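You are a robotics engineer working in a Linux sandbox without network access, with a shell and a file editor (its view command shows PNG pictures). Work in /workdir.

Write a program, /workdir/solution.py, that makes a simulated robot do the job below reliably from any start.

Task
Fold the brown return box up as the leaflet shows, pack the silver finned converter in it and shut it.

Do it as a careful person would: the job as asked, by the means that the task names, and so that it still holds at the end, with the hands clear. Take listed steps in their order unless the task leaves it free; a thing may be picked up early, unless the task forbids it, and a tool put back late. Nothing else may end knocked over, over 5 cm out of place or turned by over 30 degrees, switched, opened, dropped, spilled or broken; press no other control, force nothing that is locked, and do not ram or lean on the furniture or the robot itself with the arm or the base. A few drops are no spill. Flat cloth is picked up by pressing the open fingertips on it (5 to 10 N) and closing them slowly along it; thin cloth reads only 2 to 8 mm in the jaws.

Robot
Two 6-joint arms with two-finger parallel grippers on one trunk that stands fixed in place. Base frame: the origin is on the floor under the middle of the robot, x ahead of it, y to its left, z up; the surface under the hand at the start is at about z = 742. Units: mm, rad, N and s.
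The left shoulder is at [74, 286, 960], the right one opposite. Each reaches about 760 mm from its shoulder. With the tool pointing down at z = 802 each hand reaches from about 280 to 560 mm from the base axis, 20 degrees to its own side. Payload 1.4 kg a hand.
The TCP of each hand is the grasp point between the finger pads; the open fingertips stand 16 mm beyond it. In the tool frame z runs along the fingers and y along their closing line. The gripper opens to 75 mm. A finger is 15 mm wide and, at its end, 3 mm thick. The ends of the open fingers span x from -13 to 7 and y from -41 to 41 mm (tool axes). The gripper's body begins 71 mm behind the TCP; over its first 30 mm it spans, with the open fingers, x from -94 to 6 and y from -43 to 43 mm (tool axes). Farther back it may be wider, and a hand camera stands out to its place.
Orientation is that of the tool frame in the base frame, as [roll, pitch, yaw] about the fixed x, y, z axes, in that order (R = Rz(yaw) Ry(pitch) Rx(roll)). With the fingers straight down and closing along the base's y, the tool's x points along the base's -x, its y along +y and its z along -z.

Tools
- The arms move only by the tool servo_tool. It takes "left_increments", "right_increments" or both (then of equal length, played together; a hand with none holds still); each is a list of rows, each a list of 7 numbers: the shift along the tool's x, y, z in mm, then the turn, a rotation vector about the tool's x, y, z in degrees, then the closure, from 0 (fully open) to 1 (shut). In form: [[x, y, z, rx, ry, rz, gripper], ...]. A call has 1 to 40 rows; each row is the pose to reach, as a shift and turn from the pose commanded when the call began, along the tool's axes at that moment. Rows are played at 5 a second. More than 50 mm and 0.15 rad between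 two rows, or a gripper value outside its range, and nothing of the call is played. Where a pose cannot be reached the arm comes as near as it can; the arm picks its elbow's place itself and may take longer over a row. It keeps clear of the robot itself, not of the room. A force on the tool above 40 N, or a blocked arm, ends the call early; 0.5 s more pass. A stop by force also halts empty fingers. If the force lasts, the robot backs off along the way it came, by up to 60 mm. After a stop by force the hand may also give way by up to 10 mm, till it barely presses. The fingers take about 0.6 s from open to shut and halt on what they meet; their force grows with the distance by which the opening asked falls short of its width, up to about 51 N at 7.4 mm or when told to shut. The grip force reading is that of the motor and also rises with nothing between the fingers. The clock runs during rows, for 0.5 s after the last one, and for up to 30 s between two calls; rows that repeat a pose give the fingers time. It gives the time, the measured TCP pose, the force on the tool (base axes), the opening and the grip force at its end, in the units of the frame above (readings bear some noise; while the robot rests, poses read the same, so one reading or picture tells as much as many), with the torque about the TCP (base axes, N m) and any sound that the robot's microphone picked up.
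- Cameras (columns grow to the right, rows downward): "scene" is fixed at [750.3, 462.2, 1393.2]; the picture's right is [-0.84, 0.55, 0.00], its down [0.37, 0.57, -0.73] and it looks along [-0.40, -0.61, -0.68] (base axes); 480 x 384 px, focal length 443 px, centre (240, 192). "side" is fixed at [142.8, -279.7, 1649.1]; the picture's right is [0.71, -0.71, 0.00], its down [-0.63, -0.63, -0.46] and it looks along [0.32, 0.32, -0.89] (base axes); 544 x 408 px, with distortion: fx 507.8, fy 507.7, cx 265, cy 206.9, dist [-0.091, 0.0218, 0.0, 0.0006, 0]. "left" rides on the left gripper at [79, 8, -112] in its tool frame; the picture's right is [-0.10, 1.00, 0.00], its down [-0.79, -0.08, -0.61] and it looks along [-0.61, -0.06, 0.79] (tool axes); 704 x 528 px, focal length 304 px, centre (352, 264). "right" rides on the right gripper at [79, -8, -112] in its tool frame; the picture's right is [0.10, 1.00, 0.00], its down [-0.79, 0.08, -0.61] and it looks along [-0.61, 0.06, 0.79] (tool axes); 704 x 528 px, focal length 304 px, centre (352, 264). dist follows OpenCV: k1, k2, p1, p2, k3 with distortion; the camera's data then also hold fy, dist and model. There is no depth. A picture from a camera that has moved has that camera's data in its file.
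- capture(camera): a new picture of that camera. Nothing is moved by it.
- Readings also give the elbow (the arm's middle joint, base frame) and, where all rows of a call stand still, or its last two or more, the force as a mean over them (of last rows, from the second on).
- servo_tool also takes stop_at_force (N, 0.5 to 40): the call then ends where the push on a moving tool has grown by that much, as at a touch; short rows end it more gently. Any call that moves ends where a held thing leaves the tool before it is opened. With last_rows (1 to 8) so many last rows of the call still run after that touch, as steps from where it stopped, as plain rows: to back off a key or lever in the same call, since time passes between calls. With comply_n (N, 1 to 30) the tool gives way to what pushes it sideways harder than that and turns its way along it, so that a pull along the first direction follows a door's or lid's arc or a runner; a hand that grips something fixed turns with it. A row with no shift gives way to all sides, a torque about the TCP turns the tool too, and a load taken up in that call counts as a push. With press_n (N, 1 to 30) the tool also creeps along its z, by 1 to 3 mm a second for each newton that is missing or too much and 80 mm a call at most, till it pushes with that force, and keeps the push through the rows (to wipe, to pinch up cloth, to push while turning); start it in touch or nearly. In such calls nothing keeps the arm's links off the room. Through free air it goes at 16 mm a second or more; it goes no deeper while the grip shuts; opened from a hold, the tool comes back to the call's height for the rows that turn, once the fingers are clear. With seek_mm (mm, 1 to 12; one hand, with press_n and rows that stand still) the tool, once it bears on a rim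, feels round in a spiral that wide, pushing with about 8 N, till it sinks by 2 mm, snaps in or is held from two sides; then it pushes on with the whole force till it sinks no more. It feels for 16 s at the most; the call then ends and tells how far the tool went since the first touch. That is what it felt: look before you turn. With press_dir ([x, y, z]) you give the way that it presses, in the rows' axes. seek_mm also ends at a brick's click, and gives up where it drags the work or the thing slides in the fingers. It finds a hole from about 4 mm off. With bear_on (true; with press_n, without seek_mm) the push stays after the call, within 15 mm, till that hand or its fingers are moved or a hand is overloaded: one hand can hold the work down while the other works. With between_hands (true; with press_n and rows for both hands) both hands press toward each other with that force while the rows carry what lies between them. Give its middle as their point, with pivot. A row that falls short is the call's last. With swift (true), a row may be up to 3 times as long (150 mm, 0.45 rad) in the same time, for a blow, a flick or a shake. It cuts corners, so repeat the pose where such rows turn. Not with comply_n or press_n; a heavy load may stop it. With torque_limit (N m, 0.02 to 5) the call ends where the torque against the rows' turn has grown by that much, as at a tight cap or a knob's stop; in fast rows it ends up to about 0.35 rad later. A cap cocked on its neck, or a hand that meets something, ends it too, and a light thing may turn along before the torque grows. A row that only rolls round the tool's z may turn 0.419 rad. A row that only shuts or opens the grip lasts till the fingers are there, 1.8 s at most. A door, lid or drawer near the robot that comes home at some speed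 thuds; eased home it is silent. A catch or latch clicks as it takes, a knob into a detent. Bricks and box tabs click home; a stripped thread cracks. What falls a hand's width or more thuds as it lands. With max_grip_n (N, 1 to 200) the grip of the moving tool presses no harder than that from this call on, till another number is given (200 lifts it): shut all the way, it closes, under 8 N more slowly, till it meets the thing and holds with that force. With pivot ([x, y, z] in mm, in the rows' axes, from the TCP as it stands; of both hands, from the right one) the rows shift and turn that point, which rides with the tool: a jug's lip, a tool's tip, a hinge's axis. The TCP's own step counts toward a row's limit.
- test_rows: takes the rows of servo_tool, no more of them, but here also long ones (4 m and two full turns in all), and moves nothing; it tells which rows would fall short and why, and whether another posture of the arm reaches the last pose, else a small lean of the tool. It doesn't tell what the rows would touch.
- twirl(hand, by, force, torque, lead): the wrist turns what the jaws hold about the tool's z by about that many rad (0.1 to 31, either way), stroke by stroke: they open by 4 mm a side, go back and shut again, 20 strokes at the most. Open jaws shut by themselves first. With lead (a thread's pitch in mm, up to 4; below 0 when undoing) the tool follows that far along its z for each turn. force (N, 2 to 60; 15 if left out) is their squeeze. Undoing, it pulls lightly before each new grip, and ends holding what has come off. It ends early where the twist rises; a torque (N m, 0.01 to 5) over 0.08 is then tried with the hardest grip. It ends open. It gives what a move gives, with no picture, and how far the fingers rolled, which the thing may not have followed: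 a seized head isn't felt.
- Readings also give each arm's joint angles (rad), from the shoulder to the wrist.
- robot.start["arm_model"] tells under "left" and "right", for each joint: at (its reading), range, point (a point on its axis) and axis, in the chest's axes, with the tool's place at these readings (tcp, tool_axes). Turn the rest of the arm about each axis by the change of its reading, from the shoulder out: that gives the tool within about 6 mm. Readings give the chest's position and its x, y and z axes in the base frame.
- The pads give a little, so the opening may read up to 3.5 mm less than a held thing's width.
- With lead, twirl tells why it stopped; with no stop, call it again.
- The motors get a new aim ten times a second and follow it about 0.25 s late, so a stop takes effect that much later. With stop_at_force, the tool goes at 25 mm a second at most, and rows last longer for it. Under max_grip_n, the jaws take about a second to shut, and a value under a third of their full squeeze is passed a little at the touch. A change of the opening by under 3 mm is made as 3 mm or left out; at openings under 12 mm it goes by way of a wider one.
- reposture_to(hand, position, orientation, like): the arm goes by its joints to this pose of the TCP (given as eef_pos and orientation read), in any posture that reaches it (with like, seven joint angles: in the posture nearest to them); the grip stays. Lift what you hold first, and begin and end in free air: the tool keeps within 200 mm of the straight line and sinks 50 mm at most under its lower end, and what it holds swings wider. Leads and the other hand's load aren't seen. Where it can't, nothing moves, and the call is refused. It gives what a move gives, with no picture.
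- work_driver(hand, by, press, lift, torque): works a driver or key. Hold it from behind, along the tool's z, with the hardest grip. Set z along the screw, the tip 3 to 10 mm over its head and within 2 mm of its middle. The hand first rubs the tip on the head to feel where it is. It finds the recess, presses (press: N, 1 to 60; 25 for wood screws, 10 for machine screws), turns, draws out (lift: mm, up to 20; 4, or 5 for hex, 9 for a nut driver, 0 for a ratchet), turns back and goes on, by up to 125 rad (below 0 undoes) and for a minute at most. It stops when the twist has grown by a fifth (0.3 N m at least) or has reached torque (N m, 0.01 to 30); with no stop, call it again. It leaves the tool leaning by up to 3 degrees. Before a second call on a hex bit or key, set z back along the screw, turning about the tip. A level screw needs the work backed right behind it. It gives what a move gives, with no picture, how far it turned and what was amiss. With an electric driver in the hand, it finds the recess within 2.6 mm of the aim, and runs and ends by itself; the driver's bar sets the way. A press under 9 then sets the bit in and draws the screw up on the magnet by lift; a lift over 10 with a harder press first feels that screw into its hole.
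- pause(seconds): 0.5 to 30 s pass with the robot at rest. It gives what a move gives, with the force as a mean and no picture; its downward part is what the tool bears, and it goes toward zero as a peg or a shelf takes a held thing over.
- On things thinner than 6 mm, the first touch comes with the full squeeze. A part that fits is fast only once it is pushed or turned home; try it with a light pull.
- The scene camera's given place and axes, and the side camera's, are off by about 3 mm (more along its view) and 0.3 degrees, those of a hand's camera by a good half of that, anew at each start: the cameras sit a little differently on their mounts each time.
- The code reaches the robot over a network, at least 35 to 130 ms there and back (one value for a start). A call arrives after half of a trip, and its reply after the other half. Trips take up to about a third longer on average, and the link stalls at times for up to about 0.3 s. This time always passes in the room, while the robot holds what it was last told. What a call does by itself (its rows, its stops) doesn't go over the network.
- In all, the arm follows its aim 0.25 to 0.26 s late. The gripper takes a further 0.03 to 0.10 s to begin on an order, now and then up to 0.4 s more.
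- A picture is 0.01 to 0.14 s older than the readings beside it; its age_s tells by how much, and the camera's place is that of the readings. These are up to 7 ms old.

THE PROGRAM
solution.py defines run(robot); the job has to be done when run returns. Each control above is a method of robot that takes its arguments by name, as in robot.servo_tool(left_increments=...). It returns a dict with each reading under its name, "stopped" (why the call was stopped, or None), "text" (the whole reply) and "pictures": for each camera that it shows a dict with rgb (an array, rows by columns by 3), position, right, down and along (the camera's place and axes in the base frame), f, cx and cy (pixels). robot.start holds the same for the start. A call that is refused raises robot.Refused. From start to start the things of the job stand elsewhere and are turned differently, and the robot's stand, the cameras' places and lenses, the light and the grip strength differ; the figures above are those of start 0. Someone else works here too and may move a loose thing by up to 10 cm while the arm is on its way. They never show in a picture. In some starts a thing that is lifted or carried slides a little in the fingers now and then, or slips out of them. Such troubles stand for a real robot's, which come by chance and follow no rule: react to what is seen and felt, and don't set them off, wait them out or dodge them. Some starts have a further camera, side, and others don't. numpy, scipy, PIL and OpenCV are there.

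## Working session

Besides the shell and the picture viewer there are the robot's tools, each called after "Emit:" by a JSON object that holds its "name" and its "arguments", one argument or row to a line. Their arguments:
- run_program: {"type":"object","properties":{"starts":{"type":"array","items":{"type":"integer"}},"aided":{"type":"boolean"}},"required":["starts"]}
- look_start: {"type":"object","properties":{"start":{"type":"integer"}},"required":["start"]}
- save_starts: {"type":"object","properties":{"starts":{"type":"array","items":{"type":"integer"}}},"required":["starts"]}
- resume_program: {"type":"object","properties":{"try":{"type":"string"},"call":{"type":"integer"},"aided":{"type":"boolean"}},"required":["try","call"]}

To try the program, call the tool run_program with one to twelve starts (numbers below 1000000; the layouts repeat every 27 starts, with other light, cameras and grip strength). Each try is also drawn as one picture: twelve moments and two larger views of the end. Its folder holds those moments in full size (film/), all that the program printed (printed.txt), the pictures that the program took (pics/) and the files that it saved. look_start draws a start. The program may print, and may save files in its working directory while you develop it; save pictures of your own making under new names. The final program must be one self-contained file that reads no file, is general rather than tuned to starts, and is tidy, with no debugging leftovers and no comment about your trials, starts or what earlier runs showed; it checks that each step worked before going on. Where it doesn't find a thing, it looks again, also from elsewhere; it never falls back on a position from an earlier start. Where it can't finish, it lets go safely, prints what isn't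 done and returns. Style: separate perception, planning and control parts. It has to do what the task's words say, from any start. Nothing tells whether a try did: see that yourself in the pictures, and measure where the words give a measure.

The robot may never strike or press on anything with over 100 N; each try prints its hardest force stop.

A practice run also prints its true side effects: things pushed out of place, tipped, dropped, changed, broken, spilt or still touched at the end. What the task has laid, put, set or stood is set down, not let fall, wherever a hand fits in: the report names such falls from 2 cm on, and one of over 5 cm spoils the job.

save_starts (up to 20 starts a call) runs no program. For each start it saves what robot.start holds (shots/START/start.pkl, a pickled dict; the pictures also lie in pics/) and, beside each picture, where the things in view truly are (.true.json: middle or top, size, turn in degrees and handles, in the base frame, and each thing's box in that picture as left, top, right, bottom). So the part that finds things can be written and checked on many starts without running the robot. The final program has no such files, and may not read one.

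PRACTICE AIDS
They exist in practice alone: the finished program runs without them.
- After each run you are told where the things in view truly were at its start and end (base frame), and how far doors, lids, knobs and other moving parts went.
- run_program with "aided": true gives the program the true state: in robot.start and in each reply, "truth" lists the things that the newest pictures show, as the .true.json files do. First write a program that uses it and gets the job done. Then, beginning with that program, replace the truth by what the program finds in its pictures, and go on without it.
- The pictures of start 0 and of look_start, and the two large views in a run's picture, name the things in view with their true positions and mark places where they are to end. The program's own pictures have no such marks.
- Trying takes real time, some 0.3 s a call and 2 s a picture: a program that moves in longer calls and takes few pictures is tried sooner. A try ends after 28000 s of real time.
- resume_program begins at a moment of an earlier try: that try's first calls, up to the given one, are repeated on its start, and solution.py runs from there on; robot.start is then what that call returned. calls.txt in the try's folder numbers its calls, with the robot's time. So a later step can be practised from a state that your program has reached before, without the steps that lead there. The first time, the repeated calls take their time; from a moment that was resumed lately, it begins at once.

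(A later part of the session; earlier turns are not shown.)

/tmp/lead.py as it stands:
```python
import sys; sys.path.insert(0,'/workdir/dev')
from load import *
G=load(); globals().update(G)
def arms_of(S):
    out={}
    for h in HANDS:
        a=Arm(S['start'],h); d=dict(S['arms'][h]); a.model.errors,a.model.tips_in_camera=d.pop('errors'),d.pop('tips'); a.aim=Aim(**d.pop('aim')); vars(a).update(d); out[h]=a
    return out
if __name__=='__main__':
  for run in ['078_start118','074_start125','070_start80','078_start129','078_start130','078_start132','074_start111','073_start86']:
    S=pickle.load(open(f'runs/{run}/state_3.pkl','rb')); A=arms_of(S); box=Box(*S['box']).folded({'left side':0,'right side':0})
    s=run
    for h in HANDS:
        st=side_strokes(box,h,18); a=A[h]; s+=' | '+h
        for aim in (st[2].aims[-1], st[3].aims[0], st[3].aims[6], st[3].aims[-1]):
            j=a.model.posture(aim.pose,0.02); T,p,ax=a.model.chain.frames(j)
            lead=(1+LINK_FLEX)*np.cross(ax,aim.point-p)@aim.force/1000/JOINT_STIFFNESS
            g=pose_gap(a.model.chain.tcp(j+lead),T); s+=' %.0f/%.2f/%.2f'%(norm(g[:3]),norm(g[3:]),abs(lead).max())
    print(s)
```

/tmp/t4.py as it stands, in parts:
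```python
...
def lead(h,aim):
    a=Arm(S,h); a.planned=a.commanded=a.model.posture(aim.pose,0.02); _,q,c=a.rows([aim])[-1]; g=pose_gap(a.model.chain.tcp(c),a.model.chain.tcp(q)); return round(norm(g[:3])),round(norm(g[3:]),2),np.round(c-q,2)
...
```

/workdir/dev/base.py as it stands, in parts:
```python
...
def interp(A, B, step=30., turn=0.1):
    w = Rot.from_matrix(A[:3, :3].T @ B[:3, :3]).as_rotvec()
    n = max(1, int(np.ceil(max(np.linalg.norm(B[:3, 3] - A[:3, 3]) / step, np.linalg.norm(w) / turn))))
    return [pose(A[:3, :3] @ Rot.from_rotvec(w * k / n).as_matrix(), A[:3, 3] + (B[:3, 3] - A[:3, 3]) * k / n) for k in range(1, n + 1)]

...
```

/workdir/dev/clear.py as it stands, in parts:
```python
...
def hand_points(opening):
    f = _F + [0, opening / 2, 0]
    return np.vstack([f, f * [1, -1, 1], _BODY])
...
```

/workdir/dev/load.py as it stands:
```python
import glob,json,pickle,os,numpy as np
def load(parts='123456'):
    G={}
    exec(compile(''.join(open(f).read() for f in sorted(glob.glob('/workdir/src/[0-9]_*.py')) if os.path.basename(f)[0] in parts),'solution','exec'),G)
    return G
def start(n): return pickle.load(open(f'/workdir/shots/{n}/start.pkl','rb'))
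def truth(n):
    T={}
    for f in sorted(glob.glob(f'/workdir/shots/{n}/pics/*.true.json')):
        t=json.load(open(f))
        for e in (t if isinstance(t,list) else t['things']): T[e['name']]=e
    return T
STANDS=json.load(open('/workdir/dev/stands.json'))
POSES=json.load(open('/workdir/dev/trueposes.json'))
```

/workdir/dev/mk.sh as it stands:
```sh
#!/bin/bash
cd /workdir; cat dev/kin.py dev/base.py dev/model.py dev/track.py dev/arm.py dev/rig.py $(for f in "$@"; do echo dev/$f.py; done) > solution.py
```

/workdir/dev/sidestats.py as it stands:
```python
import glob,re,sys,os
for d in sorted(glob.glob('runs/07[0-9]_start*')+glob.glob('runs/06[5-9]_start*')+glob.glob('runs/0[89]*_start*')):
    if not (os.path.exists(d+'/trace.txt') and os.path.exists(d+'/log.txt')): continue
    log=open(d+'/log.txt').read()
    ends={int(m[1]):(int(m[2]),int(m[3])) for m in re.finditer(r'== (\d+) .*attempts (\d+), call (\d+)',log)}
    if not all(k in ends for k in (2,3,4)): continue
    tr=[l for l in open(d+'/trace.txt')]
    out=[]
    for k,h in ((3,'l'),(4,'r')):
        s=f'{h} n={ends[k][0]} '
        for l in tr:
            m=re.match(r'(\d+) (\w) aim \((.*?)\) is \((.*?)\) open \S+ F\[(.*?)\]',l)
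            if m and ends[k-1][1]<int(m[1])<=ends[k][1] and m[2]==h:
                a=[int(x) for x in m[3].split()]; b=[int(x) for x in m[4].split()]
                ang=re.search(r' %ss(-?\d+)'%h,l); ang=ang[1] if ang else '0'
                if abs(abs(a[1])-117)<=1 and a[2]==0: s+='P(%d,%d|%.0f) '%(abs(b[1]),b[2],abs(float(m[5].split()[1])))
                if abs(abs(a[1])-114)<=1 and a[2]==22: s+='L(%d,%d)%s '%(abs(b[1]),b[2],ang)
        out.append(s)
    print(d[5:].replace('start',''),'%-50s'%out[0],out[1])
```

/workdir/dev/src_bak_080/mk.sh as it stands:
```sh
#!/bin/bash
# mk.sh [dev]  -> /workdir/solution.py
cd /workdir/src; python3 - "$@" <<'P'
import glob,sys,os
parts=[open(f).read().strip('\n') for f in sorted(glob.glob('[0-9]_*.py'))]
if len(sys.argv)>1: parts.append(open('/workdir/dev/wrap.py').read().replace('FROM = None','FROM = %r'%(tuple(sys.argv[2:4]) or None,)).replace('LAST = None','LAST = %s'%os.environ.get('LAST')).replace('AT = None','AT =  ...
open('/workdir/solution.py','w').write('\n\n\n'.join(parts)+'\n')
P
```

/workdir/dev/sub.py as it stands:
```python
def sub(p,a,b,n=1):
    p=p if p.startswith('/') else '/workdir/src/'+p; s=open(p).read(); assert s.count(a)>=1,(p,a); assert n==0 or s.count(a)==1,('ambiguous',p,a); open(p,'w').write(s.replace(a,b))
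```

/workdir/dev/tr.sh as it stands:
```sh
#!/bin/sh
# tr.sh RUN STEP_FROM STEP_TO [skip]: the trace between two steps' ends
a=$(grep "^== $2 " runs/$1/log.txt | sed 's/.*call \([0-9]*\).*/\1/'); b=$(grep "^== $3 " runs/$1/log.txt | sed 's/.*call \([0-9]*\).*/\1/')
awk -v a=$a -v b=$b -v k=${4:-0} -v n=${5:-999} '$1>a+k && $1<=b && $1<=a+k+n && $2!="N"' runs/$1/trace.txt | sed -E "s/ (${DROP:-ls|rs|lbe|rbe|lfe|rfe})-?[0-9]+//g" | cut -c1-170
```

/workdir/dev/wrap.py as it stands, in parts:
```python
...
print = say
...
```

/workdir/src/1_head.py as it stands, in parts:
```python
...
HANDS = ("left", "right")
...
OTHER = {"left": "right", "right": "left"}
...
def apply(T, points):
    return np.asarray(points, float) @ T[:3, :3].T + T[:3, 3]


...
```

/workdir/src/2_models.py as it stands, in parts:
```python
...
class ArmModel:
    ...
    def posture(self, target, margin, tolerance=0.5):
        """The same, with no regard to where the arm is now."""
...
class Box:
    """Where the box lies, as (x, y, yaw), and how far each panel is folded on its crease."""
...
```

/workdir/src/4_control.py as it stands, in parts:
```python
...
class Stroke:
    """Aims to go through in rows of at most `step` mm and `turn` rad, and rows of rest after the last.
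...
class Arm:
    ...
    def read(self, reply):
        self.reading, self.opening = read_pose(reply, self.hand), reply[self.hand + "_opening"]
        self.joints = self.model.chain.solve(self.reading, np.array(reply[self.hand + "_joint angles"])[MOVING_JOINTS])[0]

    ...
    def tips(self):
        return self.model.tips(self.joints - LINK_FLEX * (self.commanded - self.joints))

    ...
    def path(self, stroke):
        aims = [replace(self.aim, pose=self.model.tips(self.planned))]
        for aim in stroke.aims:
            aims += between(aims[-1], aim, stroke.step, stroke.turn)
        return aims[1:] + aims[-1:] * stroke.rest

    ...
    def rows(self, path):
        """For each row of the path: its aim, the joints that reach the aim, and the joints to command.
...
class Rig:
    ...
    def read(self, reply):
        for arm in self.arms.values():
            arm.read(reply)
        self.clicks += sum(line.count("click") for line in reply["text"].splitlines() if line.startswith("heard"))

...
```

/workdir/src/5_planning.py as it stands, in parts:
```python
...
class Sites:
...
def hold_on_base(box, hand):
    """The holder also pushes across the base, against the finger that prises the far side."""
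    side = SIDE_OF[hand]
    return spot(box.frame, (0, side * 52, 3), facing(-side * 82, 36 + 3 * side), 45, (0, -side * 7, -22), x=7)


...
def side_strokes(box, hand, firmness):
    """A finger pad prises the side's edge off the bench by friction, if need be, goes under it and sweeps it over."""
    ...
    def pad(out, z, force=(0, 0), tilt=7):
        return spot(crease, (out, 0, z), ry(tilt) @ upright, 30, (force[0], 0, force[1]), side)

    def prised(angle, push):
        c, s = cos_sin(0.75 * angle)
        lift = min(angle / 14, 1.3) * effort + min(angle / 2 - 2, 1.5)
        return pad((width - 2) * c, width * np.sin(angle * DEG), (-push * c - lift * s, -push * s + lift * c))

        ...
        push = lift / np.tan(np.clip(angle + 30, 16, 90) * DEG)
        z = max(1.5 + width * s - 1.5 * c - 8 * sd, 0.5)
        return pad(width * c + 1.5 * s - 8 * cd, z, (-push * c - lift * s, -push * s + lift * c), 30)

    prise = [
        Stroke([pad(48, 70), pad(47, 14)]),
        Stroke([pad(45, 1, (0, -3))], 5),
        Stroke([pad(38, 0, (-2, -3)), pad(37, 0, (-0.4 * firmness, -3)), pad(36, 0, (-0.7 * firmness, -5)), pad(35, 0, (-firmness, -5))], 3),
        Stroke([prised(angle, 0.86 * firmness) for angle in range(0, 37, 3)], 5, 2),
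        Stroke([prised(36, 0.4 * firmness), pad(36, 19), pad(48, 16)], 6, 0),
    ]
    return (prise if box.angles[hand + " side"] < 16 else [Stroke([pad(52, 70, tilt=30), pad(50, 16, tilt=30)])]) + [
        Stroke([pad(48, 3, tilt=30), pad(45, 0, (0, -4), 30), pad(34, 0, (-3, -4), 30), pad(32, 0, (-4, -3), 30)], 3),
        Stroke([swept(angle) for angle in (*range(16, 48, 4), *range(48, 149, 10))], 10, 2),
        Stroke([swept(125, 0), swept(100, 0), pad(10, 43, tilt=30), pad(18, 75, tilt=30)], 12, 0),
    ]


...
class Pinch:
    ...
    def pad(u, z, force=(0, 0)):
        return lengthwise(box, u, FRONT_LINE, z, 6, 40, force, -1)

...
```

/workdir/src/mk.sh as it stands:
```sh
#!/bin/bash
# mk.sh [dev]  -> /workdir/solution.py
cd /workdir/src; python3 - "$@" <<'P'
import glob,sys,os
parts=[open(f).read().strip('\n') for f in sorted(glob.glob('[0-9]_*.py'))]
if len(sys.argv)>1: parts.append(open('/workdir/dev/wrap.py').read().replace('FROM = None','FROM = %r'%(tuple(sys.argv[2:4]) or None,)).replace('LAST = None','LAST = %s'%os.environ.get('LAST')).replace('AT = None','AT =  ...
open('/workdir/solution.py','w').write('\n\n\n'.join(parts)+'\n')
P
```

Emit:
{"name": "run_program", "arguments": {
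  "starts": [236,230,240,242,222,234,228,226],
  "aided": true
}}

```text
start 236: the program ran to its end; ended at 1292 s after 594 calls; force stops 0; side effects: none; picture: runs/080_start236/film.png
truly, at the start (base frame, mm): brown return box middle [334.0, 124.0, 741.0], turned -128.0 degrees; silver finned converter middle [241.0, -81.0, 752.0], turned 21.0 degrees; brown return box inside top [336.0, 123.0, 743.0], turned -128.0 degrees; brown return box left front ear middle [341.0, 246.0, 741.0], turned to -0.0 degrees (shut 90.0, open 0.0); brown return box left side middle [396.0, 203.0, 741.0], turned to 0.0 degrees (shut 90.0, open 0.0); brown return box right back ear middle [326.0, 3.0, 741.0], turned to 0.0 degrees (shut 90.0, open 0.0); brown return box front wall middle [280.0, 166.0, 741.0], turned to -0.0 degrees (shut 90.0, open 0.0); brown return box right side middle [272.0, 45.0, 741.0], turned to 0.0 degrees (shut 90.0, open 0.0); brown return box wall top middle [263.0, 180.0, 741.0], turned to -0.0 degrees (shut 90.0, open 0.0); brown return box right lid wing middle [384.0, -29.0, 741.0], turned to 0.0 degrees (shut 90.0, open 0.0); brown return box inner wall middle [245.0, 193.0, 741.0], turned to 0.0 degrees (shut 90.0, open 0.0); burnt fan middle [229.0, -229.0, 754.0], turned -96.0 degrees; brown return box left back ear middle [449.0, 162.0, 741.0], turned to 0.0 degrees (shut 90.0, open 0.0); tray middle [360.0, -210.0, 754.0], turned -90.0 degrees; brown return box right front ear middle [218.0, 87.0, 741.0], turned to -0.0 degrees (shut 90.0, open 0.0); brown return box back wall middle [388.0, 82.0, 741.0], turned to 0.0 degrees (shut 90.0, open 0.0)
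truly, at the end (base frame, mm): brown return box middle [355.0, 79.0, 741.0], turned -3.0 degrees; silver finned converter middle [354.0, 76.0, 755.0], turned -4.0 degrees; brown return box inside top [355.0, 81.0, 743.0], turned -3.0 degrees; brown return box wall top middle [352.0, 33.0, 779.0], turned to 93.8 degrees (shut 90.0, open 0.0); brown return box front wall middle [352.0, 30.0, 761.0], turned to 89.2 degrees (shut 90.0, open 0.0); brown return box left back ear middle [297.0, 129.0, 760.0], turned to 89.2 degrees (shut 90.0, open 0.0); brown return box left front ear middle [294.0, 37.0, 760.0], turned to 89.5 degrees (shut 90.0, open 0.0); brown return box back wall middle [357.0, 129.0, 761.0], turned to 86.7 degrees (shut 90.0, open 0.0); brown return box inner wall middle [352.0, 37.0, 760.0], turned to 85.1 degrees (shut 90.0, open 0.0); brown return box lid flap middle [352.0, 42.0, 763.0], turned to 85.1 degrees (shut 90.0, open 0.0); tray middle [360.0, -210.0, 754.0], turned -90.0 degrees; brown return box right front ear middle [410.0, 30.0, 760.0], turned to 89.5 degrees (shut 90.0, open 0.0); brown return box lid middle [355.0, 86.0, 779.0], turned to 94.1 degrees (shut 90.0, open 0.0); brown return box right back ear middle [417.0, 122.0, 760.0], turned to 89.2 degrees (shut 90.0, open 0.0); brown return box left lid wing middle [279.0, 89.0, 765.0], turned to 94.1 degrees (shut 90.0, open 0.0); burnt fan middle [229.0, -229.0, 754.0], turned -96.0 degrees
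truly, parts that move: brown return box left front ear turns from 90 (shut) to 0 (open) degrees: -0 at the start, -1.9 to 159.7 on the way, 89.5 at the end; brown return box left side turns from 90 (shut) to 0 (open) degrees: 0 at the start, 0 to 135.2 on the way, 89.7 at the end; brown return box right back ear turns from 90 (shut) to 0 (open) degrees: 0 at the start, -128.5 to 172.1 on the way, 89.2 at the end; brown return box front wall turns from 90 (shut) to 0 (open) degrees: -0 at the start, -0 to 95 on the way, 89.2 at the end; brown return box right side turns from 90 (shut) to 0 (open) degrees: 0 at the start, 0 to 135.2 on the way, 89.6 at the end; brown return box wall top turns from 90 (shut) to 0 (open) degrees: -0 at the start, -0 to 96.9 on the way, 93.8 at the end; brown return box right lid wing turns from 90 (shut) to 0 (open) degrees: 0 at the start, 0 to 172 on the way, 94 at the end; brown return box inner wall turns from 90 (shut) to 0 (open) degrees: 0 at the start, 0 to 108.9 on the way, 85.1 at the end
Trying to fold the left wing: the fingers missed the card.
== 27 shut the lid: ok, attempts 1, call 594, t 1292

start 230: the program ran to its end; ended at 1327 s after 600 calls; force stops 0; side effects: none; picture: runs/080_start230/film.png
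truly, at the start (base frame, mm): brown return box middle [395.0, 137.0, 741.0], turned -62.0 degrees; silver finned converter middle [234.0, -39.0, 752.0], turned -4.0 degrees; brown return box inside top [397.0, 137.0, 743.0], turned -62.0 degrees; brown return box left side middle [348.0, 226.0, 741.0], turned to 0.0 degrees (shut 90.0, open 0.0); brown return box left front ear middle [287.0, 193.0, 741.0], turned to -0.0 degrees (shut 90.0, open 0.0); burnt fan middle [229.0, -179.0, 754.0], turned -96.0 degrees; brown return box left back ear middle [408.0, 257.0, 741.0], turned to 0.0 degrees (shut 90.0, open 0.0); tray middle [360.0, -160.0, 754.0], turned -90.0 degrees; brown return box front wall middle [335.0, 105.0, 741.0], turned to -0.0 degrees (shut 90.0, open 0.0); brown return box wall top middle [315.0, 94.0, 741.0], turned to -0.0 degrees (shut 90.0, open 0.0); brown return box right front ear middle [381.0, 16.0, 741.0], turned to -0.0 degrees (shut 90.0, open 0.0); brown return box back wall middle [456.0, 169.0, 741.0], turned to 0.0 degrees (shut 90.0, open 0.0); brown return box inner wall middle [296.0, 84.0, 741.0], turned to 0.0 degrees (shut 90.0, open 0.0); brown return box left lid wing middle [471.0, 279.0, 741.0], turned to 0.0 degrees (shut 90.0, open 0.0); brown return box lid middle [511.0, 198.0, 741.0], turned to 0.0 degrees (shut 90.0, open 0.0); brown return box right side middle [442.0, 48.0, 741.0], turned to 0.0 degrees (shut 90.0, open 0.0)
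truly, at the end (base frame, mm): brown return box middle [370.0, 87.0, 741.0], turned -4.0 degrees; silver finned converter middle [364.0, 86.0, 755.0], turned -4.0 degrees; brown return box inside top [370.0, 88.0, 743.0], turned -4.0 degrees; brown return box wall top middle [366.0, 41.0, 779.0], turned to 93.5 degrees (shut 90.0, open 0.0); tray middle [360.0, -160.0, 754.0], turned -90.0 degrees; brown return box front wall middle [366.0, 37.0, 761.0], turned to 89.2 degrees (shut 90.0, open 0.0); brown return box left front ear middle [309.0, 45.0, 760.0], turned to 89.5 degrees (shut 90.0, open 0.0); brown return box inner wall middle [367.0, 45.0, 760.0], turned to 85.4 degrees (shut 90.0, open 0.0); brown return box lid flap middle [367.0, 49.0, 763.0], turned to 85.1 degrees (shut 90.0, open 0.0); brown return box left back ear middle [314.0, 137.0, 760.0], turned to 89.2 degrees (shut 90.0, open 0.0); brown return box back wall middle [374.0, 137.0, 761.0], turned to 86.7 degrees (shut 90.0, open 0.0); brown return box lid middle [370.0, 94.0, 779.0], turned to 94.1 degrees (shut 90.0, open 0.0); burnt fan middle [229.0, -179.0, 754.0], turned -96.0 degrees; brown return box left lid wing middle [294.0, 97.0, 765.0], turned to 94.2 degrees (shut 90.0, open 0.0); brown return box left side middle [289.0, 93.0, 761.0], turned to 89.9 degrees (shut 90.0, open 0.0); brown return box right lid wing middle [446.0, 86.0, 765.0], turned to 94.2 degrees (shut 90.0, open 0.0)
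truly, parts that move: brown return box left side turns from 90 (shut) to 0 (open) degrees: 0 at the start, 0 to 134.9 on the way, 89.9 at the end; brown return box left front ear turns from 90 (shut) to 0 (open) degrees: -0 at the start, -1.4 to 158.9 on the way, 89.5 at the end; brown return box left back ear turns from 90 (shut) to 0 (open) degrees: 0 at the start, -106.1 to 172.1 on the way, 89.2 at the end; brown return box front wall turns from 90 (shut) to 0 (open) degrees: -0 at the start, -0 to 93 on the way, 89.2 at the end; brown return box wall top turns from 90 (shut) to 0 (open) degrees: -0 at the start, -0 to 97.8 on the way, 93.5 at the end; brown return box right front ear turns from 90 (shut) to 0 (open) degrees: -0 at the start, -1 to 159.8 on the way, 89.5 at the end; brown return box back wall turns from 90 (shut) to 0 (open) degrees: 0 at the start, -10.2 to 90.9 on the way, 86.7 at the end; brown return box inner wall turns from 90 (shut) to 0 (open) degrees: 0 at the start, 0 to 109.3 on the way, 85.4 at the end
== 27 shut the lid: ok, attempts 1, call 600, t 1326

start 240: the program ran to its end; ended at 1179 s after 537 calls; force stops 0; side effects: none; picture: runs/080_start240/film.png
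truly, at the start (base frame, mm): brown return box middle [335.0, 164.0, 741.0], turned -60.0 degrees; silver finned converter middle [403.0, -53.0, 752.0], turned -163.0 degrees; brown return box inside top [337.0, 164.0, 743.0], turned -60.0 degrees; blue charger middle [405.0, -335.0, 795.0], turned -90.0 degrees; new fan middle [395.0, -509.0, 754.0], turned -86.0 degrees; grey finger guard middle [280.0, -385.0, 746.0], turned -92.0 degrees; brown return box left side middle [285.0, 251.0, 741.0], turned to 0.0 degrees (shut 90.0, open 0.0); brown return box left back ear middle [344.0, 284.0, 741.0], turned to 0.0 degrees (shut 90.0, open 0.0); brown return box back wall middle [394.0, 198.0, 741.0], turned to 0.0 degrees (shut 90.0, open 0.0); brown return box left front ear middle [225.0, 216.0, 741.0], turned to -0.0 degrees (shut 90.0, open 0.0); white dust filter middle [280.0, -285.0, 747.0], turned -87.0 degrees; brown return box left lid wing middle [406.0, 308.0, 741.0], turned to 0.0 degrees (shut 90.0, open 0.0); brown return box front wall middle [276.0, 129.0, 741.0], turned to -0.0 degrees (shut 90.0, open 0.0); brown return box lid middle [449.0, 229.0, 741.0], turned to 0.0 degrees (shut 90.0, open 0.0); brown return box wall top middle [257.0, 118.0, 741.0], turned to -0.0 degrees (shut 90.0, open 0.0); brown return box inner wall middle [238.0, 107.0, 741.0], turned to 0.0 degrees (shut 90.0, open 0.0)
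truly, at the end (base frame, mm): brown return box middle [393.0, 89.0, 741.0], turned -6.0 degrees; silver finned converter middle [380.0, 89.0, 755.0], turned 175.0 degrees; brown return box inside top [393.0, 91.0, 743.0], turned -6.0 degrees; brown return box wall top middle [389.0, 43.0, 779.0], turned to 93.3 degrees (shut 90.0, open 0.0); brown return box front wall middle [388.0, 40.0, 761.0], turned to 89.2 degrees (shut 90.0, open 0.0); brown return box lid flap middle [389.0, 52.0, 766.0], turned to 86.4 degrees (shut 90.0, open 0.0); tray middle [410.0, -160.0, 754.0], turned -90.0 degrees; brown return box inner wall middle [389.0, 47.0, 760.0], turned to 85.6 degrees (shut 90.0, open 0.0); brown return box left front ear middle [331.0, 49.0, 760.0], turned to 89.5 degrees (shut 90.0, open 0.0); brown return box left back ear middle [338.0, 141.0, 760.0], turned to 89.3 degrees (shut 90.0, open 0.0); brown return box back wall middle [398.0, 139.0, 761.0], turned to 86.6 degrees (shut 90.0, open 0.0); burnt fan middle [279.0, -179.0, 754.0], turned -96.0 degrees; brown return box right front ear middle [446.0, 38.0, 760.0], turned to 89.5 degrees (shut 90.0, open 0.0); brown return box lid middle [394.0, 96.0, 780.0], turned to 92.6 degrees (shut 90.0, open 0.0); brown return box left lid wing middle [318.0, 102.0, 767.0], turned to 93.8 degrees (shut 90.0, open 0.0); brown return box right back ear middle [457.0, 129.0, 760.0], turned to 89.2 degrees (shut 90.0, open 0.0)
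truly, parts that move: brown return box left side turns from 90 (shut) to 0 (open) degrees: 0 at the start, 0 to 135.5 on the way, 90.4 at the end; brown return box left back ear turns from 90 (shut) to 0 (open) degrees: 0 at the start, -105.7 to 172.1 on the way, 89.3 at the end; brown return box back wall turns from 90 (shut) to 0 (open) degrees: 0 at the start, -8.3 to 90.8 on the way, 86.6 at the end; brown return box left front ear turns from 90 (shut) to 0 (open) degrees: -0 at the start, -2.4 to 159.3 on the way, 89.5 at the end; brown return box left lid wing turns from 90 (shut) to 0 (open) degrees: 0 at the start, 0 to 172 on the way, 93.8 at the end; brown return box front wall turns from 90 (shut) to 0 (open) degrees: -0 at the start, -0 to 93.4 on the way, 89.2 at the end; brown return box lid turns from 90 (shut) to 0 (open) degrees: 0 at the start, -0.9 to 93 on the way, 92.6 at the end; brown return box wall top turns from 90 (shut) to 0 (open) degrees: -0 at the start, -0 to 96.1 on the way, 93.3 at the end
== 27 shut the lid: ok, attempts 1, call 537, t 1179

start 242: the program ran to its end; ended at 1239 s after 582 calls; force stops 0; side effects: none; picture: runs/080_start242/film.png
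truly, at the start (base frame, mm): brown return box middle [396.0, 201.0, 741.0], turned -121.0 degrees; silver finned converter middle [383.0, 12.0, 752.0], turned -143.0 degrees; brown return box inside top [397.0, 200.0, 743.0], turned -121.0 degrees; blue charger middle [354.0, -285.0, 795.0], turned -90.0 degrees; new fan middle [345.0, -460.0, 754.0], turned -86.0 degrees; grey finger guard middle [229.0, -335.0, 746.0], turned -92.0 degrees; brown return box inner wall middle [299.0, 260.0, 741.0], turned to 0.0 degrees (shut 90.0, open 0.0); brown return box wall top middle [318.0, 248.0, 741.0], turned to 0.0 degrees (shut 90.0, open 0.0); brown return box front wall middle [337.0, 237.0, 741.0], turned to -0.0 degrees (shut 90.0, open 0.0); white dust filter middle [229.0, -235.0, 747.0], turned -87.0 degrees; brown return box left front ear middle [389.0, 323.0, 741.0], turned to 0.0 degrees (shut 90.0, open 0.0); brown return box right front ear middle [284.0, 151.0, 741.0], turned to -0.0 degrees (shut 90.0, open 0.0); brown return box left side middle [448.0, 287.0, 741.0], turned to 0.0 degrees (shut 90.0, open 0.0); brown return box right side middle [343.0, 115.0, 741.0], turned to 0.0 degrees (shut 90.0, open 0.0); burnt fan middle [229.0, -130.0, 754.0], turned -96.0 degrees; black test lead middle [345.0, 523.0, 744.0]
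truly, at the end (base frame, mm): brown return box middle [371.0, 133.0, 741.0], turned -4.0 degrees; silver finned converter middle [352.0, 133.0, 755.0], turned 177.0 degrees; brown return box inside top [371.0, 135.0, 743.0], turned -4.0 degrees; brown return box wall top middle [368.0, 87.0, 780.0], turned to 89.1 degrees (shut 90.0, open 0.0); tray middle [359.0, -110.0, 754.0], turned -90.0 degrees; brown return box front wall middle [367.0, 84.0, 761.0], turned to 89.2 degrees (shut 90.0, open 0.0); brown return box lid flap middle [368.0, 95.0, 767.0], turned to 86.8 degrees (shut 90.0, open 0.0); brown return box inner wall middle [368.0, 91.0, 761.0], turned to 89.8 degrees (shut 90.0, open 0.0); brown return box left front ear middle [310.0, 91.0, 760.0], turned to 89.5 degrees (shut 90.0, open 0.0); brown return box left back ear middle [314.0, 183.0, 760.0], turned to 89.2 degrees (shut 90.0, open 0.0); brown return box back wall middle [374.0, 183.0, 761.0], turned to 86.5 degrees (shut 90.0, open 0.0); brown return box right front ear middle [426.0, 83.0, 761.0], turned to 89.5 degrees (shut 90.0, open 0.0); brown return box lid middle [371.0, 140.0, 780.0], turned to 92.2 degrees (shut 90.0, open 0.0); burnt fan middle [229.0, -130.0, 754.0], turned -96.0 degrees; brown return box left lid wing middle [295.0, 142.0, 767.0], turned to 93.3 degrees (shut 90.0, open 0.0); brown return box right back ear middle [433.0, 175.0, 760.0], turned to 89.2 degrees (shut 90.0, open 0.0)
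truly, parts that move: brown return box inner wall turns from 90 (shut) to 0 (open) degrees: 0 at the start, 0 to 110.9 on the way, 89.8 at the end; brown return box wall top turns from 90 (shut) to 0 (open) degrees: 0 at the start, 0 to 97.8 on the way, 89.1 at the end; brown return box front wall turns from 90 (shut) to 0 (open) degrees: -0 at the start, -0 to 90.8 on the way, 89.2 at the end; brown return box left front ear turns from 90 (shut) to 0 (open) degrees: 0 at the start, -5 to 158 on the way, 89.5 at the end; brown return box right front ear turns from 90 (shut) to 0 (open) degrees: -0 at the start, -2.9 to 158.4 on the way, 89.5 at the end; brown return box left side turns from 90 (shut) to 0 (open) degrees: 0 at the start, 0 to 136.9 on the way, 89.6 at the end; brown return box right side turns from 90 (shut) to 0 (open) degrees: 0 at the start, 0 to 135.8 on the way, 89.4 at the end; brown return box back wall turns from 90 (shut) to 0 (open) degrees: -0 at the start, -13.6 to 90.8 on the way, 86.5 at the end
Trying to fold up the right side: stopped in row 15 (right hand): the arm was blocked (hand on something outside); the commanded pose is now the measu
== 27 shut the lid: ok, attempts 1, call 582, t 1239

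start 222: the program ran to its end; ended at 1276 s after 583 calls; force stops 0; side effects: none; picture: runs/080_start222/film.png
truly, at the start (base frame, mm): brown return box middle [496.0, 118.0, 741.0], turned -121.0 degrees; silver finned converter middle [385.0, -67.0, 753.0], turned 74.0 degrees; brown return box inside top [497.0, 117.0, 743.0], turned -121.0 degrees; brown return box inner wall middle [399.0, 176.0, 741.0], turned to 0.0 degrees (shut 90.0, open 0.0); burnt fan middle [379.0, -179.0, 754.0], turned -96.0 degrees; brown return box wall top middle [418.0, 165.0, 741.0], turned to -0.0 degrees (shut 90.0, open 0.0); brown return box front wall middle [437.0, 153.0, 741.0], turned to -0.0 degrees (shut 90.0, open 0.0); brown return box left front ear middle [488.0, 240.0, 741.0], turned to -0.0 degrees (shut 90.0, open 0.0); brown return box right front ear middle [384.0, 68.0, 741.0], turned to -0.0 degrees (shut 90.0, open 0.0); brown return box right side middle [443.0, 32.0, 741.0], turned to 0.0 degrees (shut 90.0, open 0.0); brown return box left side middle [548.0, 204.0, 741.0], turned to 0.0 degrees (shut 90.0, open 0.0); tray middle [510.0, -160.0, 754.0], turned -90.0 degrees; brown return box right back ear middle [501.0, -3.0, 741.0], turned to 0.0 degrees (shut 90.0, open 0.0); white dust filter middle [380.0, -285.0, 747.0], turned -87.0 degrees; brown return box back wall middle [554.0, 83.0, 741.0], turned to 0.0 degrees (shut 90.0, open 0.0); brown return box left back ear middle [605.0, 169.0, 741.0], turned to 0.0 degrees (shut 90.0, open 0.0)
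truly, at the end (base frame, mm): brown return box middle [384.0, 94.0, 741.0], turned -6.0 degrees; silver finned converter middle [379.0, 92.0, 755.0], turned -6.0 degrees; brown return box inside top [385.0, 95.0, 743.0], turned -6.0 degrees; brown return box wall top middle [379.0, 48.0, 779.0], turned to 94.2 degrees (shut 90.0, open 0.0); brown return box front wall middle [379.0, 45.0, 761.0], turned to 89.2 degrees (shut 90.0, open 0.0); burnt fan middle [379.0, -179.0, 754.0], turned -96.0 degrees; brown return box lid flap middle [380.0, 56.0, 765.0], turned to 86.0 degrees (shut 90.0, open 0.0); brown return box inner wall middle [380.0, 52.0, 760.0], turned to 84.7 degrees (shut 90.0, open 0.0); brown return box left back ear middle [330.0, 146.0, 760.0], turned to 89.2 degrees (shut 90.0, open 0.0); brown return box left front ear middle [322.0, 54.0, 760.0], turned to 89.5 degrees (shut 90.0, open 0.0); brown return box back wall middle [390.0, 144.0, 761.0], turned to 86.6 degrees (shut 90.0, open 0.0); brown return box right front ear middle [437.0, 42.0, 760.0], turned to 89.5 degrees (shut 90.0, open 0.0); brown return box lid middle [385.0, 101.0, 780.0], turned to 93.0 degrees (shut 90.0, open 0.0); brown return box left lid wing middle [309.0, 107.0, 766.0], turned to 95.0 degrees (shut 90.0, open 0.0); brown return box right back ear middle [449.0, 133.0, 760.0], turned to 89.2 degrees (shut 90.0, open 0.0); brown return box left side middle [303.0, 102.0, 761.0], turned to 89.6 degrees (shut 90.0, open 0.0)
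truly, parts that move: brown return box inner wall turns from 90 (shut) to 0 (open) degrees: 0 at the start, 0 to 107.5 on the way, 84.7 at the end; brown return box wall top turns from 90 (shut) to 0 (open) degrees: -0 at the start, -0 to 98.8 on the way, 94.2 at the end; brown return box front wall turns from 90 (shut) to 0 (open) degrees: -0 at the start, -0 to 95.1 on the way, 89.2 at the end; brown return box left front ear turns from 90 (shut) to 0 (open) degrees: -0 at the start, -1.9 to 158.7 on the way, 89.5 at the end; brown return box right front ear turns from 90 (shut) to 0 (open) degrees: -0 at the start, -2.1 to 159.7 on the way, 89.5 at the end; brown return box right side turns from 90 (shut) to 0 (open) degrees: 0 at the start, 0 to 135.3 on the way, 89.6 at the end; brown return box left side turns from 90 (shut) to 0 (open) degrees: 0 at the start, 0 to 135.2 on the way, 89.6 at the end; brown return box right back ear turns from 90 (shut) to 0 (open) degrees: 0 at the start, -129 to 172.1 on the way, 89.2 at the end
== 27 shut the lid: ok, attempts 1, call 583, t 1276

start 234: the program ran to its end; ended at 1186 s after 552 calls; force stops 0; side effects: none; picture: runs/080_start234/film.png
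truly, at the start (base frame, mm): brown return box middle [364.0, 99.0, 741.0], turned -109.0 degrees; silver finned converter middle [499.0, -83.0, 752.0], turned 5.0 degrees; brown return box inside top [366.0, 98.0, 743.0], turned -109.0 degrees; grey finger guard middle [330.0, -435.0, 746.0], turned -92.0 degrees; white dust filter middle [330.0, -335.0, 747.0], turned -87.0 degrees; blue charger middle [455.0, -385.0, 795.0], turned -90.0 degrees; brown return box wall top middle [279.0, 129.0, 741.0], turned to -0.0 degrees (shut 90.0, open 0.0); brown return box front wall middle [300.0, 122.0, 741.0], turned to -0.0 degrees (shut 90.0, open 0.0); brown return box inner wall middle [258.0, 136.0, 741.0], turned to -0.0 degrees (shut 90.0, open 0.0); brown return box left front ear middle [332.0, 217.0, 741.0], turned to -0.0 degrees (shut 90.0, open 0.0); brown return box left side middle [398.0, 194.0, 741.0], turned to 0.0 degrees (shut 90.0, open 0.0); burnt fan middle [329.0, -229.0, 754.0], turned -96.0 degrees; new fan middle [445.0, -559.0, 754.0], turned -86.0 degrees; brown return box right front ear middle [266.0, 27.0, 741.0], turned to -0.0 degrees (shut 90.0, open 0.0); brown return box back wall middle [429.0, 76.0, 741.0], turned to 0.0 degrees (shut 90.0, open 0.0); brown return box right side middle [331.0, 4.0, 741.0], turned to 0.0 degrees (shut 90.0, open 0.0)
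truly, at the end (base frame, mm): brown return box middle [382.0, 57.0, 741.0], turned -11.0 degrees; silver finned converter middle [375.0, 55.0, 755.0], turned -10.0 degrees; brown return box inside top [382.0, 58.0, 743.0], turned -11.0 degrees; brown return box wall top middle [373.0, 11.0, 779.0], turned to 94.0 degrees (shut 90.0, open 0.0); brown return box front wall middle [372.0, 8.0, 761.0], turned to 89.2 degrees (shut 90.0, open 0.0); brown return box left back ear middle [332.0, 113.0, 760.0], turned to 89.2 degrees (shut 90.0, open 0.0); brown return box lid flap middle [374.0, 20.0, 767.0], turned to 86.7 degrees (shut 90.0, open 0.0); brown return box inner wall middle [374.0, 15.0, 760.0], turned to 84.9 degrees (shut 90.0, open 0.0); burnt fan middle [329.0, -229.0, 754.0], turned -96.0 degrees; brown return box right front ear middle [430.0, 0.0, 760.0], turned to 89.5 degrees (shut 90.0, open 0.0); brown return box back wall middle [392.0, 106.0, 761.0], turned to 86.5 degrees (shut 90.0, open 0.0); brown return box left front ear middle [316.0, 23.0, 760.0], turned to 89.5 degrees (shut 90.0, open 0.0); brown return box lid middle [383.0, 64.0, 780.0], turned to 92.2 degrees (shut 90.0, open 0.0); brown return box left lid wing middle [308.0, 76.0, 767.0], turned to 93.8 degrees (shut 90.0, open 0.0); tray middle [460.0, -210.0, 754.0], turned -90.0 degrees; brown return box left side middle [302.0, 72.0, 761.0], turned to 90.3 degrees (shut 90.0, open 0.0)
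truly, parts that move: brown return box wall top turns from 90 (shut) to 0 (open) degrees: -0 at the start, -0 to 98.1 on the way, 94 at the end; brown return box front wall turns from 90 (shut) to 0 (open) degrees: -0 at the start, -0 to 93.1 on the way, 89.2 at the end; brown return box inner wall turns from 90 (shut) to 0 (open) degrees: -0 at the start, -0 to 109.6 on the way, 84.9 at the end; brown return box left front ear turns from 90 (shut) to 0 (open) degrees: -0 at the start, -0.3 to 159.2 on the way, 89.5 at the end; brown return box left side turns from 90 (shut) to 0 (open) degrees: 0 at the start, 0 to 134.2 on the way, 90.3 at the end; brown return box right front ear turns from 90 (shut) to 0 (open) degrees: -0 at the start, -3.8 to 159.2 on the way, 89.5 at the end; brown return box back wall turns from 90 (shut) to 0 (open) degrees: 0 at the start, -11.6 to 90.8 on the way, 86.5 at the end; brown return box right side turns from 90 (shut) to 0 (open) degrees: 0 at the start, 0 to 136.3 on the way, 89.5 at the end
Trying to fold up the right side: stopped in row 15 (right hand): the arm was blocked (hand on something outside); the commanded pose is now the measu
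== 27 shut the lid: ok, attempts 1, call 552, t 1186

start 228: the program ran to its end; ended at 1311 s after 602 calls; force stops 0; side effects: none; picture: runs/080_start228/film.png
truly, at the start (base frame, mm): brown return box middle [310.0, 163.0, 741.0], turned -64.0 degrees; silver finned converter middle [240.0, -25.0, 752.0], turned 63.0 degrees; brown return box inside top [312.0, 163.0, 743.0], turned -64.0 degrees; brown return box right front ear middle [291.0, 42.0, 741.0], turned to -0.0 degrees (shut 90.0, open 0.0); brown return box left back ear middle [328.0, 282.0, 741.0], turned to 0.0 degrees (shut 90.0, open 0.0); brown return box left lid wing middle [392.0, 302.0, 741.0], turned to 0.0 degrees (shut 90.0, open 0.0); brown return box right side middle [353.0, 72.0, 741.0], turned to 0.0 degrees (shut 90.0, open 0.0); black test lead middle [344.0, 473.0, 744.0]; brown return box inner wall middle [208.0, 114.0, 741.0], turned to 0.0 degrees (shut 90.0, open 0.0); brown return box wall top middle [228.0, 124.0, 741.0], turned to -0.0 degrees (shut 90.0, open 0.0); brown return box left side middle [267.0, 254.0, 741.0], turned to 0.0 degrees (shut 90.0, open 0.0); brown return box front wall middle [248.0, 133.0, 741.0], turned to -0.0 degrees (shut 90.0, open 0.0); brown return box right back ear middle [414.0, 101.0, 741.0], turned to 0.0 degrees (shut 90.0, open 0.0); burnt fan middle [229.0, -179.0, 754.0], turned -96.0 degrees; tray middle [360.0, -160.0, 754.0], turned -90.0 degrees; brown return box left front ear middle [204.0, 223.0, 741.0], turned to -0.0 degrees (shut 90.0, open 0.0)
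truly, at the end (base frame, mm): brown return box middle [356.0, 90.0, 741.0], turned -4.0 degrees; silver finned converter middle [353.0, 86.0, 755.0], turned -4.0 degrees; brown return box inside top [356.0, 92.0, 743.0], turned -4.0 degrees; brown return box wall top middle [352.0, 44.0, 779.0], turned to 93.2 degrees (shut 90.0, open 0.0); tray middle [360.0, -160.0, 754.0], turned -90.0 degrees; brown return box front wall middle [352.0, 41.0, 761.0], turned to 89.2 degrees (shut 90.0, open 0.0); brown return box left front ear middle [295.0, 48.0, 760.0], turned to 89.5 degrees (shut 90.0, open 0.0); brown return box inner wall middle [353.0, 48.0, 760.0], turned to 85.7 degrees (shut 90.0, open 0.0); brown return box lid flap middle [353.0, 52.0, 763.0], turned to 84.8 degrees (shut 90.0, open 0.0); brown return box left back ear middle [299.0, 140.0, 760.0], turned to 89.3 degrees (shut 90.0, open 0.0); brown return box back wall middle [359.0, 140.0, 761.0], turned to 86.8 degrees (shut 90.0, open 0.0); burnt fan middle [229.0, -179.0, 754.0], turned -96.0 degrees; brown return box right front ear middle [410.0, 40.0, 761.0], turned to 89.5 degrees (shut 90.0, open 0.0); brown return box lid middle [356.0, 97.0, 778.0], turned to 94.4 degrees (shut 90.0, open 0.0); brown return box right back ear middle [419.0, 132.0, 760.0], turned to 89.2 degrees (shut 90.0, open 0.0); brown return box left lid wing middle [280.0, 100.0, 765.0], turned to 93.8 degrees (shut 90.0, open 0.0)
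truly, parts that move: brown return box right front ear turns from 90 (shut) to 0 (open) degrees: -0 at the start, -2.1 to 160 on the way, 89.5 at the end; brown return box left back ear turns from 90 (shut) to 0 (open) degrees: 0 at the start, -100.4 to 172.1 on the way, 89.3 at the end; brown return box left lid wing turns from 90 (shut) to 0 (open) degrees: 0 at the start, 0 to 172 on the way, 93.8 at the end; brown return box right side turns from 90 (shut) to 0 (open) degrees: 0 at the start, 0 to 135.5 on the way, 89.4 at the end; brown return box inner wall turns from 90 (shut) to 0 (open) degrees: 0 at the start, 0 to 111.2 on the way, 85.7 at the end; brown return box wall top turns from 90 (shut) to 0 (open) degrees: -0 at the start, -0 to 98.8 on the way, 93.2 at the end; brown return box left side turns from 90 (shut) to 0 (open) degrees: 0 at the start, 0 to 136.2 on the way, 90.5 at the end; brown return box front wall turns from 90 (shut) to 0 (open) degrees: -0 at the start, -0 to 93.2 on the way, 89.2 at the end
== 27 shut the lid: ok, attempts 1, call 602, t 1311

start 226: the program ran to its end; ended at 1234 s after 568 calls; force stops 0; side effects: none; picture: runs/080_start226/film.png
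truly, at the start (base frame, mm): brown return box middle [323.0, 94.0, 741.0], turned -99.0 degrees; silver finned converter middle [451.0, -69.0, 752.0], turned -3.0 degrees; brown return box inside top [324.0, 94.0, 743.0], turned -99.0 degrees; brown return box left side middle [339.0, 193.0, 741.0], turned to 0.0 degrees (shut 90.0, open 0.0); blue charger middle [354.0, -385.0, 795.0], turned -90.0 degrees; brown return box left back ear middle [406.0, 182.0, 741.0], turned to 0.0 degrees (shut 90.0, open 0.0); brown return box left front ear middle [271.0, 204.0, 741.0], turned to -0.0 degrees (shut 90.0, open 0.0); grey finger guard middle [229.0, -435.0, 746.0], turned -92.0 degrees; brown return box back wall middle [390.0, 83.0, 741.0], turned to 0.0 degrees (shut 90.0, open 0.0); brown return box front wall middle [255.0, 105.0, 741.0], turned to -0.0 degrees (shut 90.0, open 0.0); brown return box left lid wing middle [469.0, 161.0, 741.0], turned to 0.0 degrees (shut 90.0, open 0.0); brown return box wall top middle [233.0, 109.0, 741.0], turned to -0.0 degrees (shut 90.0, open 0.0); white dust filter middle [229.0, -335.0, 747.0], turned -87.0 degrees; new fan middle [345.0, -560.0, 754.0], turned -86.0 degrees; brown return box inner wall middle [212.0, 113.0, 741.0], turned to 0.0 degrees (shut 90.0, open 0.0); brown return box lid middle [452.0, 72.0, 741.0], turned to 0.0 degrees (shut 90.0, open 0.0)
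truly, at the end (base frame, mm): brown return box middle [359.0, 51.0, 741.0], turned -2.0 degrees; silver finned converter middle [356.0, 48.0, 755.0], turned -2.0 degrees; brown return box inside top [359.0, 52.0, 743.0], turned -2.0 degrees; brown return box wall top middle [358.0, 5.0, 779.0], turned to 94.9 degrees (shut 90.0, open 0.0); brown return box front wall middle [358.0, 1.0, 761.0], turned to 89.2 degrees (shut 90.0, open 0.0); brown return box left front ear middle [300.0, 7.0, 760.0], turned to 89.5 degrees (shut 90.0, open 0.0); tray middle [360.0, -210.0, 754.0], turned -90.0 degrees; brown return box lid flap middle [358.0, 13.0, 764.0], turned to 85.6 degrees (shut 90.0, open 0.0); brown return box inner wall middle [358.0, 8.0, 760.0], turned to 84.1 degrees (shut 90.0, open 0.0); brown return box left back ear middle [301.0, 98.0, 760.0], turned to 89.3 degrees (shut 90.0, open 0.0); brown return box back wall middle [361.0, 101.0, 761.0], turned to 86.7 degrees (shut 90.0, open 0.0); brown return box right front ear middle [416.0, 3.0, 760.0], turned to 89.5 degrees (shut 90.0, open 0.0); brown return box lid middle [360.0, 58.0, 779.0], turned to 93.5 degrees (shut 90.0, open 0.0); burnt fan middle [229.0, -230.0, 754.0], turned -96.0 degrees; brown return box right back ear middle [421.0, 95.0, 760.0], turned to 89.2 degrees (shut 90.0, open 0.0); brown return box left lid wing middle [284.0, 58.0, 766.0], turned to 94.0 degrees (shut 90.0, open 0.0)
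truly, parts that move: brown return box left side turns from 90 (shut) to 0 (open) degrees: 0 at the start, 0 to 135.4 on the way, 90.4 at the end; brown return box left back ear turns from 90 (shut) to 0 (open) degrees: 0 at the start, -110.4 to 172.1 on the way, 89.3 at the end; brown return box left front ear turns from 90 (shut) to 0 (open) degrees: -0 at the start, -2.1 to 160.1 on the way, 89.5 at the end; brown return box back wall turns from 90 (shut) to 0 (open) degrees: 0 at the start, -12.6 to 90.9 on the way, 86.7 at the end; brown return box front wall turns from 90 (shut) to 0 (open) degrees: -0 at the start, -0 to 93 on the way, 89.2 at the end; brown return box left lid wing turns from 90 (shut) to 0 (open) degrees: 0 at the start, 0 to 172 on the way, 94 at the end; brown return box wall top turns from 90 (shut) to 0 (open) degrees: -0 at the start, -0 to 96.9 on the way, 94.9 at the end; brown return box inner wall turns from 90 (shut) to 0 (open) degrees: 0 at the start, 0 to 108.6 on the way, 84.1 at the end
Trying to fold up the right side: stopped in row 15 (right hand): the arm was blocked (hand on something outside); the commanded pose is now the measu
== 27 shut the lid: ok, attempts 1, call 568, t 1234
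```

```bash
cd /workdir; python3 dev/sidestats.py | grep ^080; for d in runs/080_*; do echo $d $(grep "^==" $d/log.txt | sed -E 's/== ([0-9]+) .*attempts ([0-9]+).*/\1:\2/' | grep -v ":1$" | tr '\n' ' ') $(grep -h "heard" $d/log.txt | sed 's/.*heard://' | tr '\n' ';') $(grep -c "STOP" $d/log.txt) $(grep -c "out of reach" $d/log.txt); done; for r in 242 234 226; do DROP=xx dev/tr.sh 080_start$r 3 4 | grep -A3 -m1 "r aim (0 -117 0)"; done
```

```text
080_222 l n=1 P(115,0|18) L(34,41)57                       r n=1 P(118,0|20) L(6,61)40 
080_226 l n=1 P(116,0|18) L(33,43)48                       r n=2 P(119,0|18) P(118,0|20) L(14,57)61 
080_228 l n=1 P(116,0|19) L(38,36)63                       r n=1 P(117,1|19) L(8,60)40 
080_230 l n=1 P(113,-1|17) L(32,41)61                      r n=1 P(115,0|18) L(7,55)43 
080_234 l n=1 P(114,1|18) L(106,26)42                      r n=2 P(118,1|16) P(118,1|18) L(13,59)54 
080_236 l n=1 P(116,1|18) L(33,43)47                       r n=1 P(118,1|18) L(115,17)25 
080_240 l n=1 P(116,0|17) L(33,40)63                       r n=1 P(116,1|14) L(113,18)28 
080_242 l n=1 P(117,0|20) L(40,35)71                       r n=2 P(118,0|20) P(117,0|17) L(10,63)53 
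runs/080_start222 1:2 2:4 7:2 9:2 13:0 15:2 click, click; 0 0
runs/080_start226 4:2 7:2 9:2 13:0 15:2 22:2 click, click; 1 0
runs/080_start228 1:3 2:2 7:2 13:0 15:2 click, click; 1 0
runs/080_start230 1:3 2:2 7:2 13:0 15:2 click, click; 0 0
runs/080_start234 4:2 7:2 9:2 13:0 14:0 15:2 24:0 click, click; 3 0
runs/080_start236 1:2 2:2 7:2 9:2 13:0 15:2 21:2 click, click; 1 0
runs/080_start240 2:2 7:2 13:0 14:0 15:2 click, click; 1 0
runs/080_start242 2:3 4:2 7:2 13:0 15:2 click, click; 2 0
171 r aim (0 -117 0) is (3 -118 1) open 31.8 F[-1.3 -16.0 4.6] o[1.6 6.1 20.9] | [377.0, 93.0, -5.7] ls69
172 r aim (1 -105 19) is (1 -105 19) open 30.4 F[0.4 -0.6 -0.9] o[0.5 1.0 0.5] | [378.0, 92.8, -5.5] ls69 rs7
173 r aim (1 -105 19) is (4 -98 19) open 30.4 F[0.3 0.4 -0.2] o[0.4 0.3 1.4] | [378.0, 92.8, -5.5] ls69 rs7
174 r aim (1 -105 19) is (4 -98 19) open 45.4 F[-0.2 -0.1 -0.8] o[0.5 0.1 1.7] | [378.0, 92.6, -5.5] ls69 rs7
171 r aim (0 -117 0) is (2 -119 0) open 31.7 F[-3.7 -18.3 2.9] o[-0.2 7.0 22.6] | [365.0, 93.6, -4.2] ls70
172 r aim (-1 -106 20) is (-1 -106 20) open 30.2 F[0.9 -0.1 -0.8] o[0.3 0.3 1.5] | [365.2, 93.6, -3.9] ls70 rs9
173 r aim (-1 -106 20) is (4 -98 20) open 30.2 F[-0.2 -1.0 0.2] o[-0.4 0.2 1.3] | [365.2, 93.4, -3.9] ls70 rs9
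174 r aim (-1 -106 20) is (5 -97 21) open 45.2 F[-0.1 -1.3 -0.1] o[0.0 0.8 1.2] | [365.2, 93.4, -3.9] ls70 rs9
```

```bash
cd /workdir && grep -n "STOP" runs/074_start125/log.txt | cut -c1-150 | head -3; DROP=xx dev/tr.sh 074_start125 2 3 | sed -n 5,12p; cat > /tmp/shoot.py <<'P'
exec(open('/tmp/lead.py').read().split("if __name__")[0])
exec(open('/workdir/dev/clear.py').read().split('def arm_points')[0])
for run in ['080_start222','080_start226','080_start242','080_start230','074_start125']:
    S=pickle.load(open(f'runs/{run}/state_2.pkl','rb')); A=arms_of(S); box=Box(*S['box'])
    s=run
    for h in HANDS:
        o=hold_on_base(box,OTHER[h]); Ho=cKDTree(apply(o.pose,hand_points(45)))
        st=side_strokes(box,h,18); a=A[h]; s+=' | '+h
        for aim in (st[2].aims[-1], st[3].aims[4], st[3].aims[8], st[3].aims[-1]):
            a.planned=a.commanded=a.model.posture(aim.pose,0.02); c=a.rows([aim])[-1][2]
            s+=' %.0f'%min(Ho.query(apply(a.model.tips(a.planned+t*(c-a.planned)),hand_points(30)))[0].min() for t in (.5,.75,1,1.15))
    print(s)
P
python3 /tmp/shoot.py
```

```text
25:   STOP call 166 stopped in row 12 (left hand): the force on the tool passed its limit at 40 N (the readings are from after the
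39:   STOP call 204 stopped in row 15 (right hand): the arm was blocked (hand on something outside); the commanded pose is now the
161 l aim (0 128 14) is (2 128 17) open 29.5 F[-0.2 0.4 0.7] o[0.3 -6.1 21.8] | [368.4, 95.0, 5.4] 
162 l aim (0 127 1) is (1 128 0) open 29.5 F[-0.7 0.2 2.9] o[1.2 -5.2 20.6] | [368.4, 95.0, 5.4] 
163 l aim (0 116 0) is (0 117 0) open 31.3 F[0.2 18.2 4.5] o[0.1 -6.2 21.3] | [368.4, 95.0, 5.4] 
164 l aim (0 114 22) is (13 33 47) open 29.5 F[-2.2 0.3 2.0] o[0.1 -7.4 21.0] | [368.4, 95.0, 5.4] ls46
165 l aim (0 130 16) is (-1 127 18) open 29.5 F[2.6 -0.9 -0.7] o[-0.9 -6.6 20.8] | [368.0, 95.0, 5.7] ls34
166 l aim (-1 96 10) is (-1 96 10) open 29.5 F[-1.2 1.1 0.7] o[0.7 -0.1 0.6] | [369.0, 96.6, 5.5] ls34
167 l aim (-1 96 10) is (-1 96 9) open 29.5 F[0.3 0.0 0.3] o[-0.4 -0.9 2.2] | [369.0, 96.6, 5.5] ls34
168 l aim (-1 96 10) is (0 91 14) open 44.6 F[-0.2 -0.5 1.8] o[0.1 -0.5 0.6] | [369.0, 96.6, 5.5] ls34
080_start222 | left 7 7 5 3 | right 2 2 1 1
080_start226 | left 8 7 6 4 | right 3 3 3 2
080_start242 | left 5 9 5 5 | right 1 3 2 1
080_start230 | left 5 7 4 3 | right 2 2 3 1
074_start125 | left 7 7 4 3 | right 1 2 1 2
```

```bash
cd /workdir && python3 - <<'P'
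import sys; sys.path.insert(0,'dev')
from sub import sub
sub('5_planning.py','''        Stroke([prised(angle, 0.86 * firmness) for angle in range(0, 37, 3)], 5, 2),
        Stroke([prised(36, 0.4 * firmness), pad(36, 19), pad(48, 16)], 6, 0),
''','''        Stroke([prised(angle, np.interp(angle, (18, 42), (0.86 * firmness, 6))) for angle in range(0, 43, 3)], 5),
        Stroke([prised(42, 3), pad(36, 21), pad(48, 16)], 6, 0),
''')
P
grep -h "^== 2 " runs/080_start{226,242,234,222,236}/log.txt; LAST=4 src/mk.sh dev 080_start226 2
```

```text
== 2 lay the blank straight: ok, attempts 1, call 142, t 247
== 2 lay the blank straight: ok, attempts 3, call 164, t 305
== 2 lay the blank straight: ok, attempts 1, call 142, t 253
== 2 lay the blank straight: ok, attempts 4, call 187, t 366
== 2 lay the blank straight: ok, attempts 2, call 183, t 345
```

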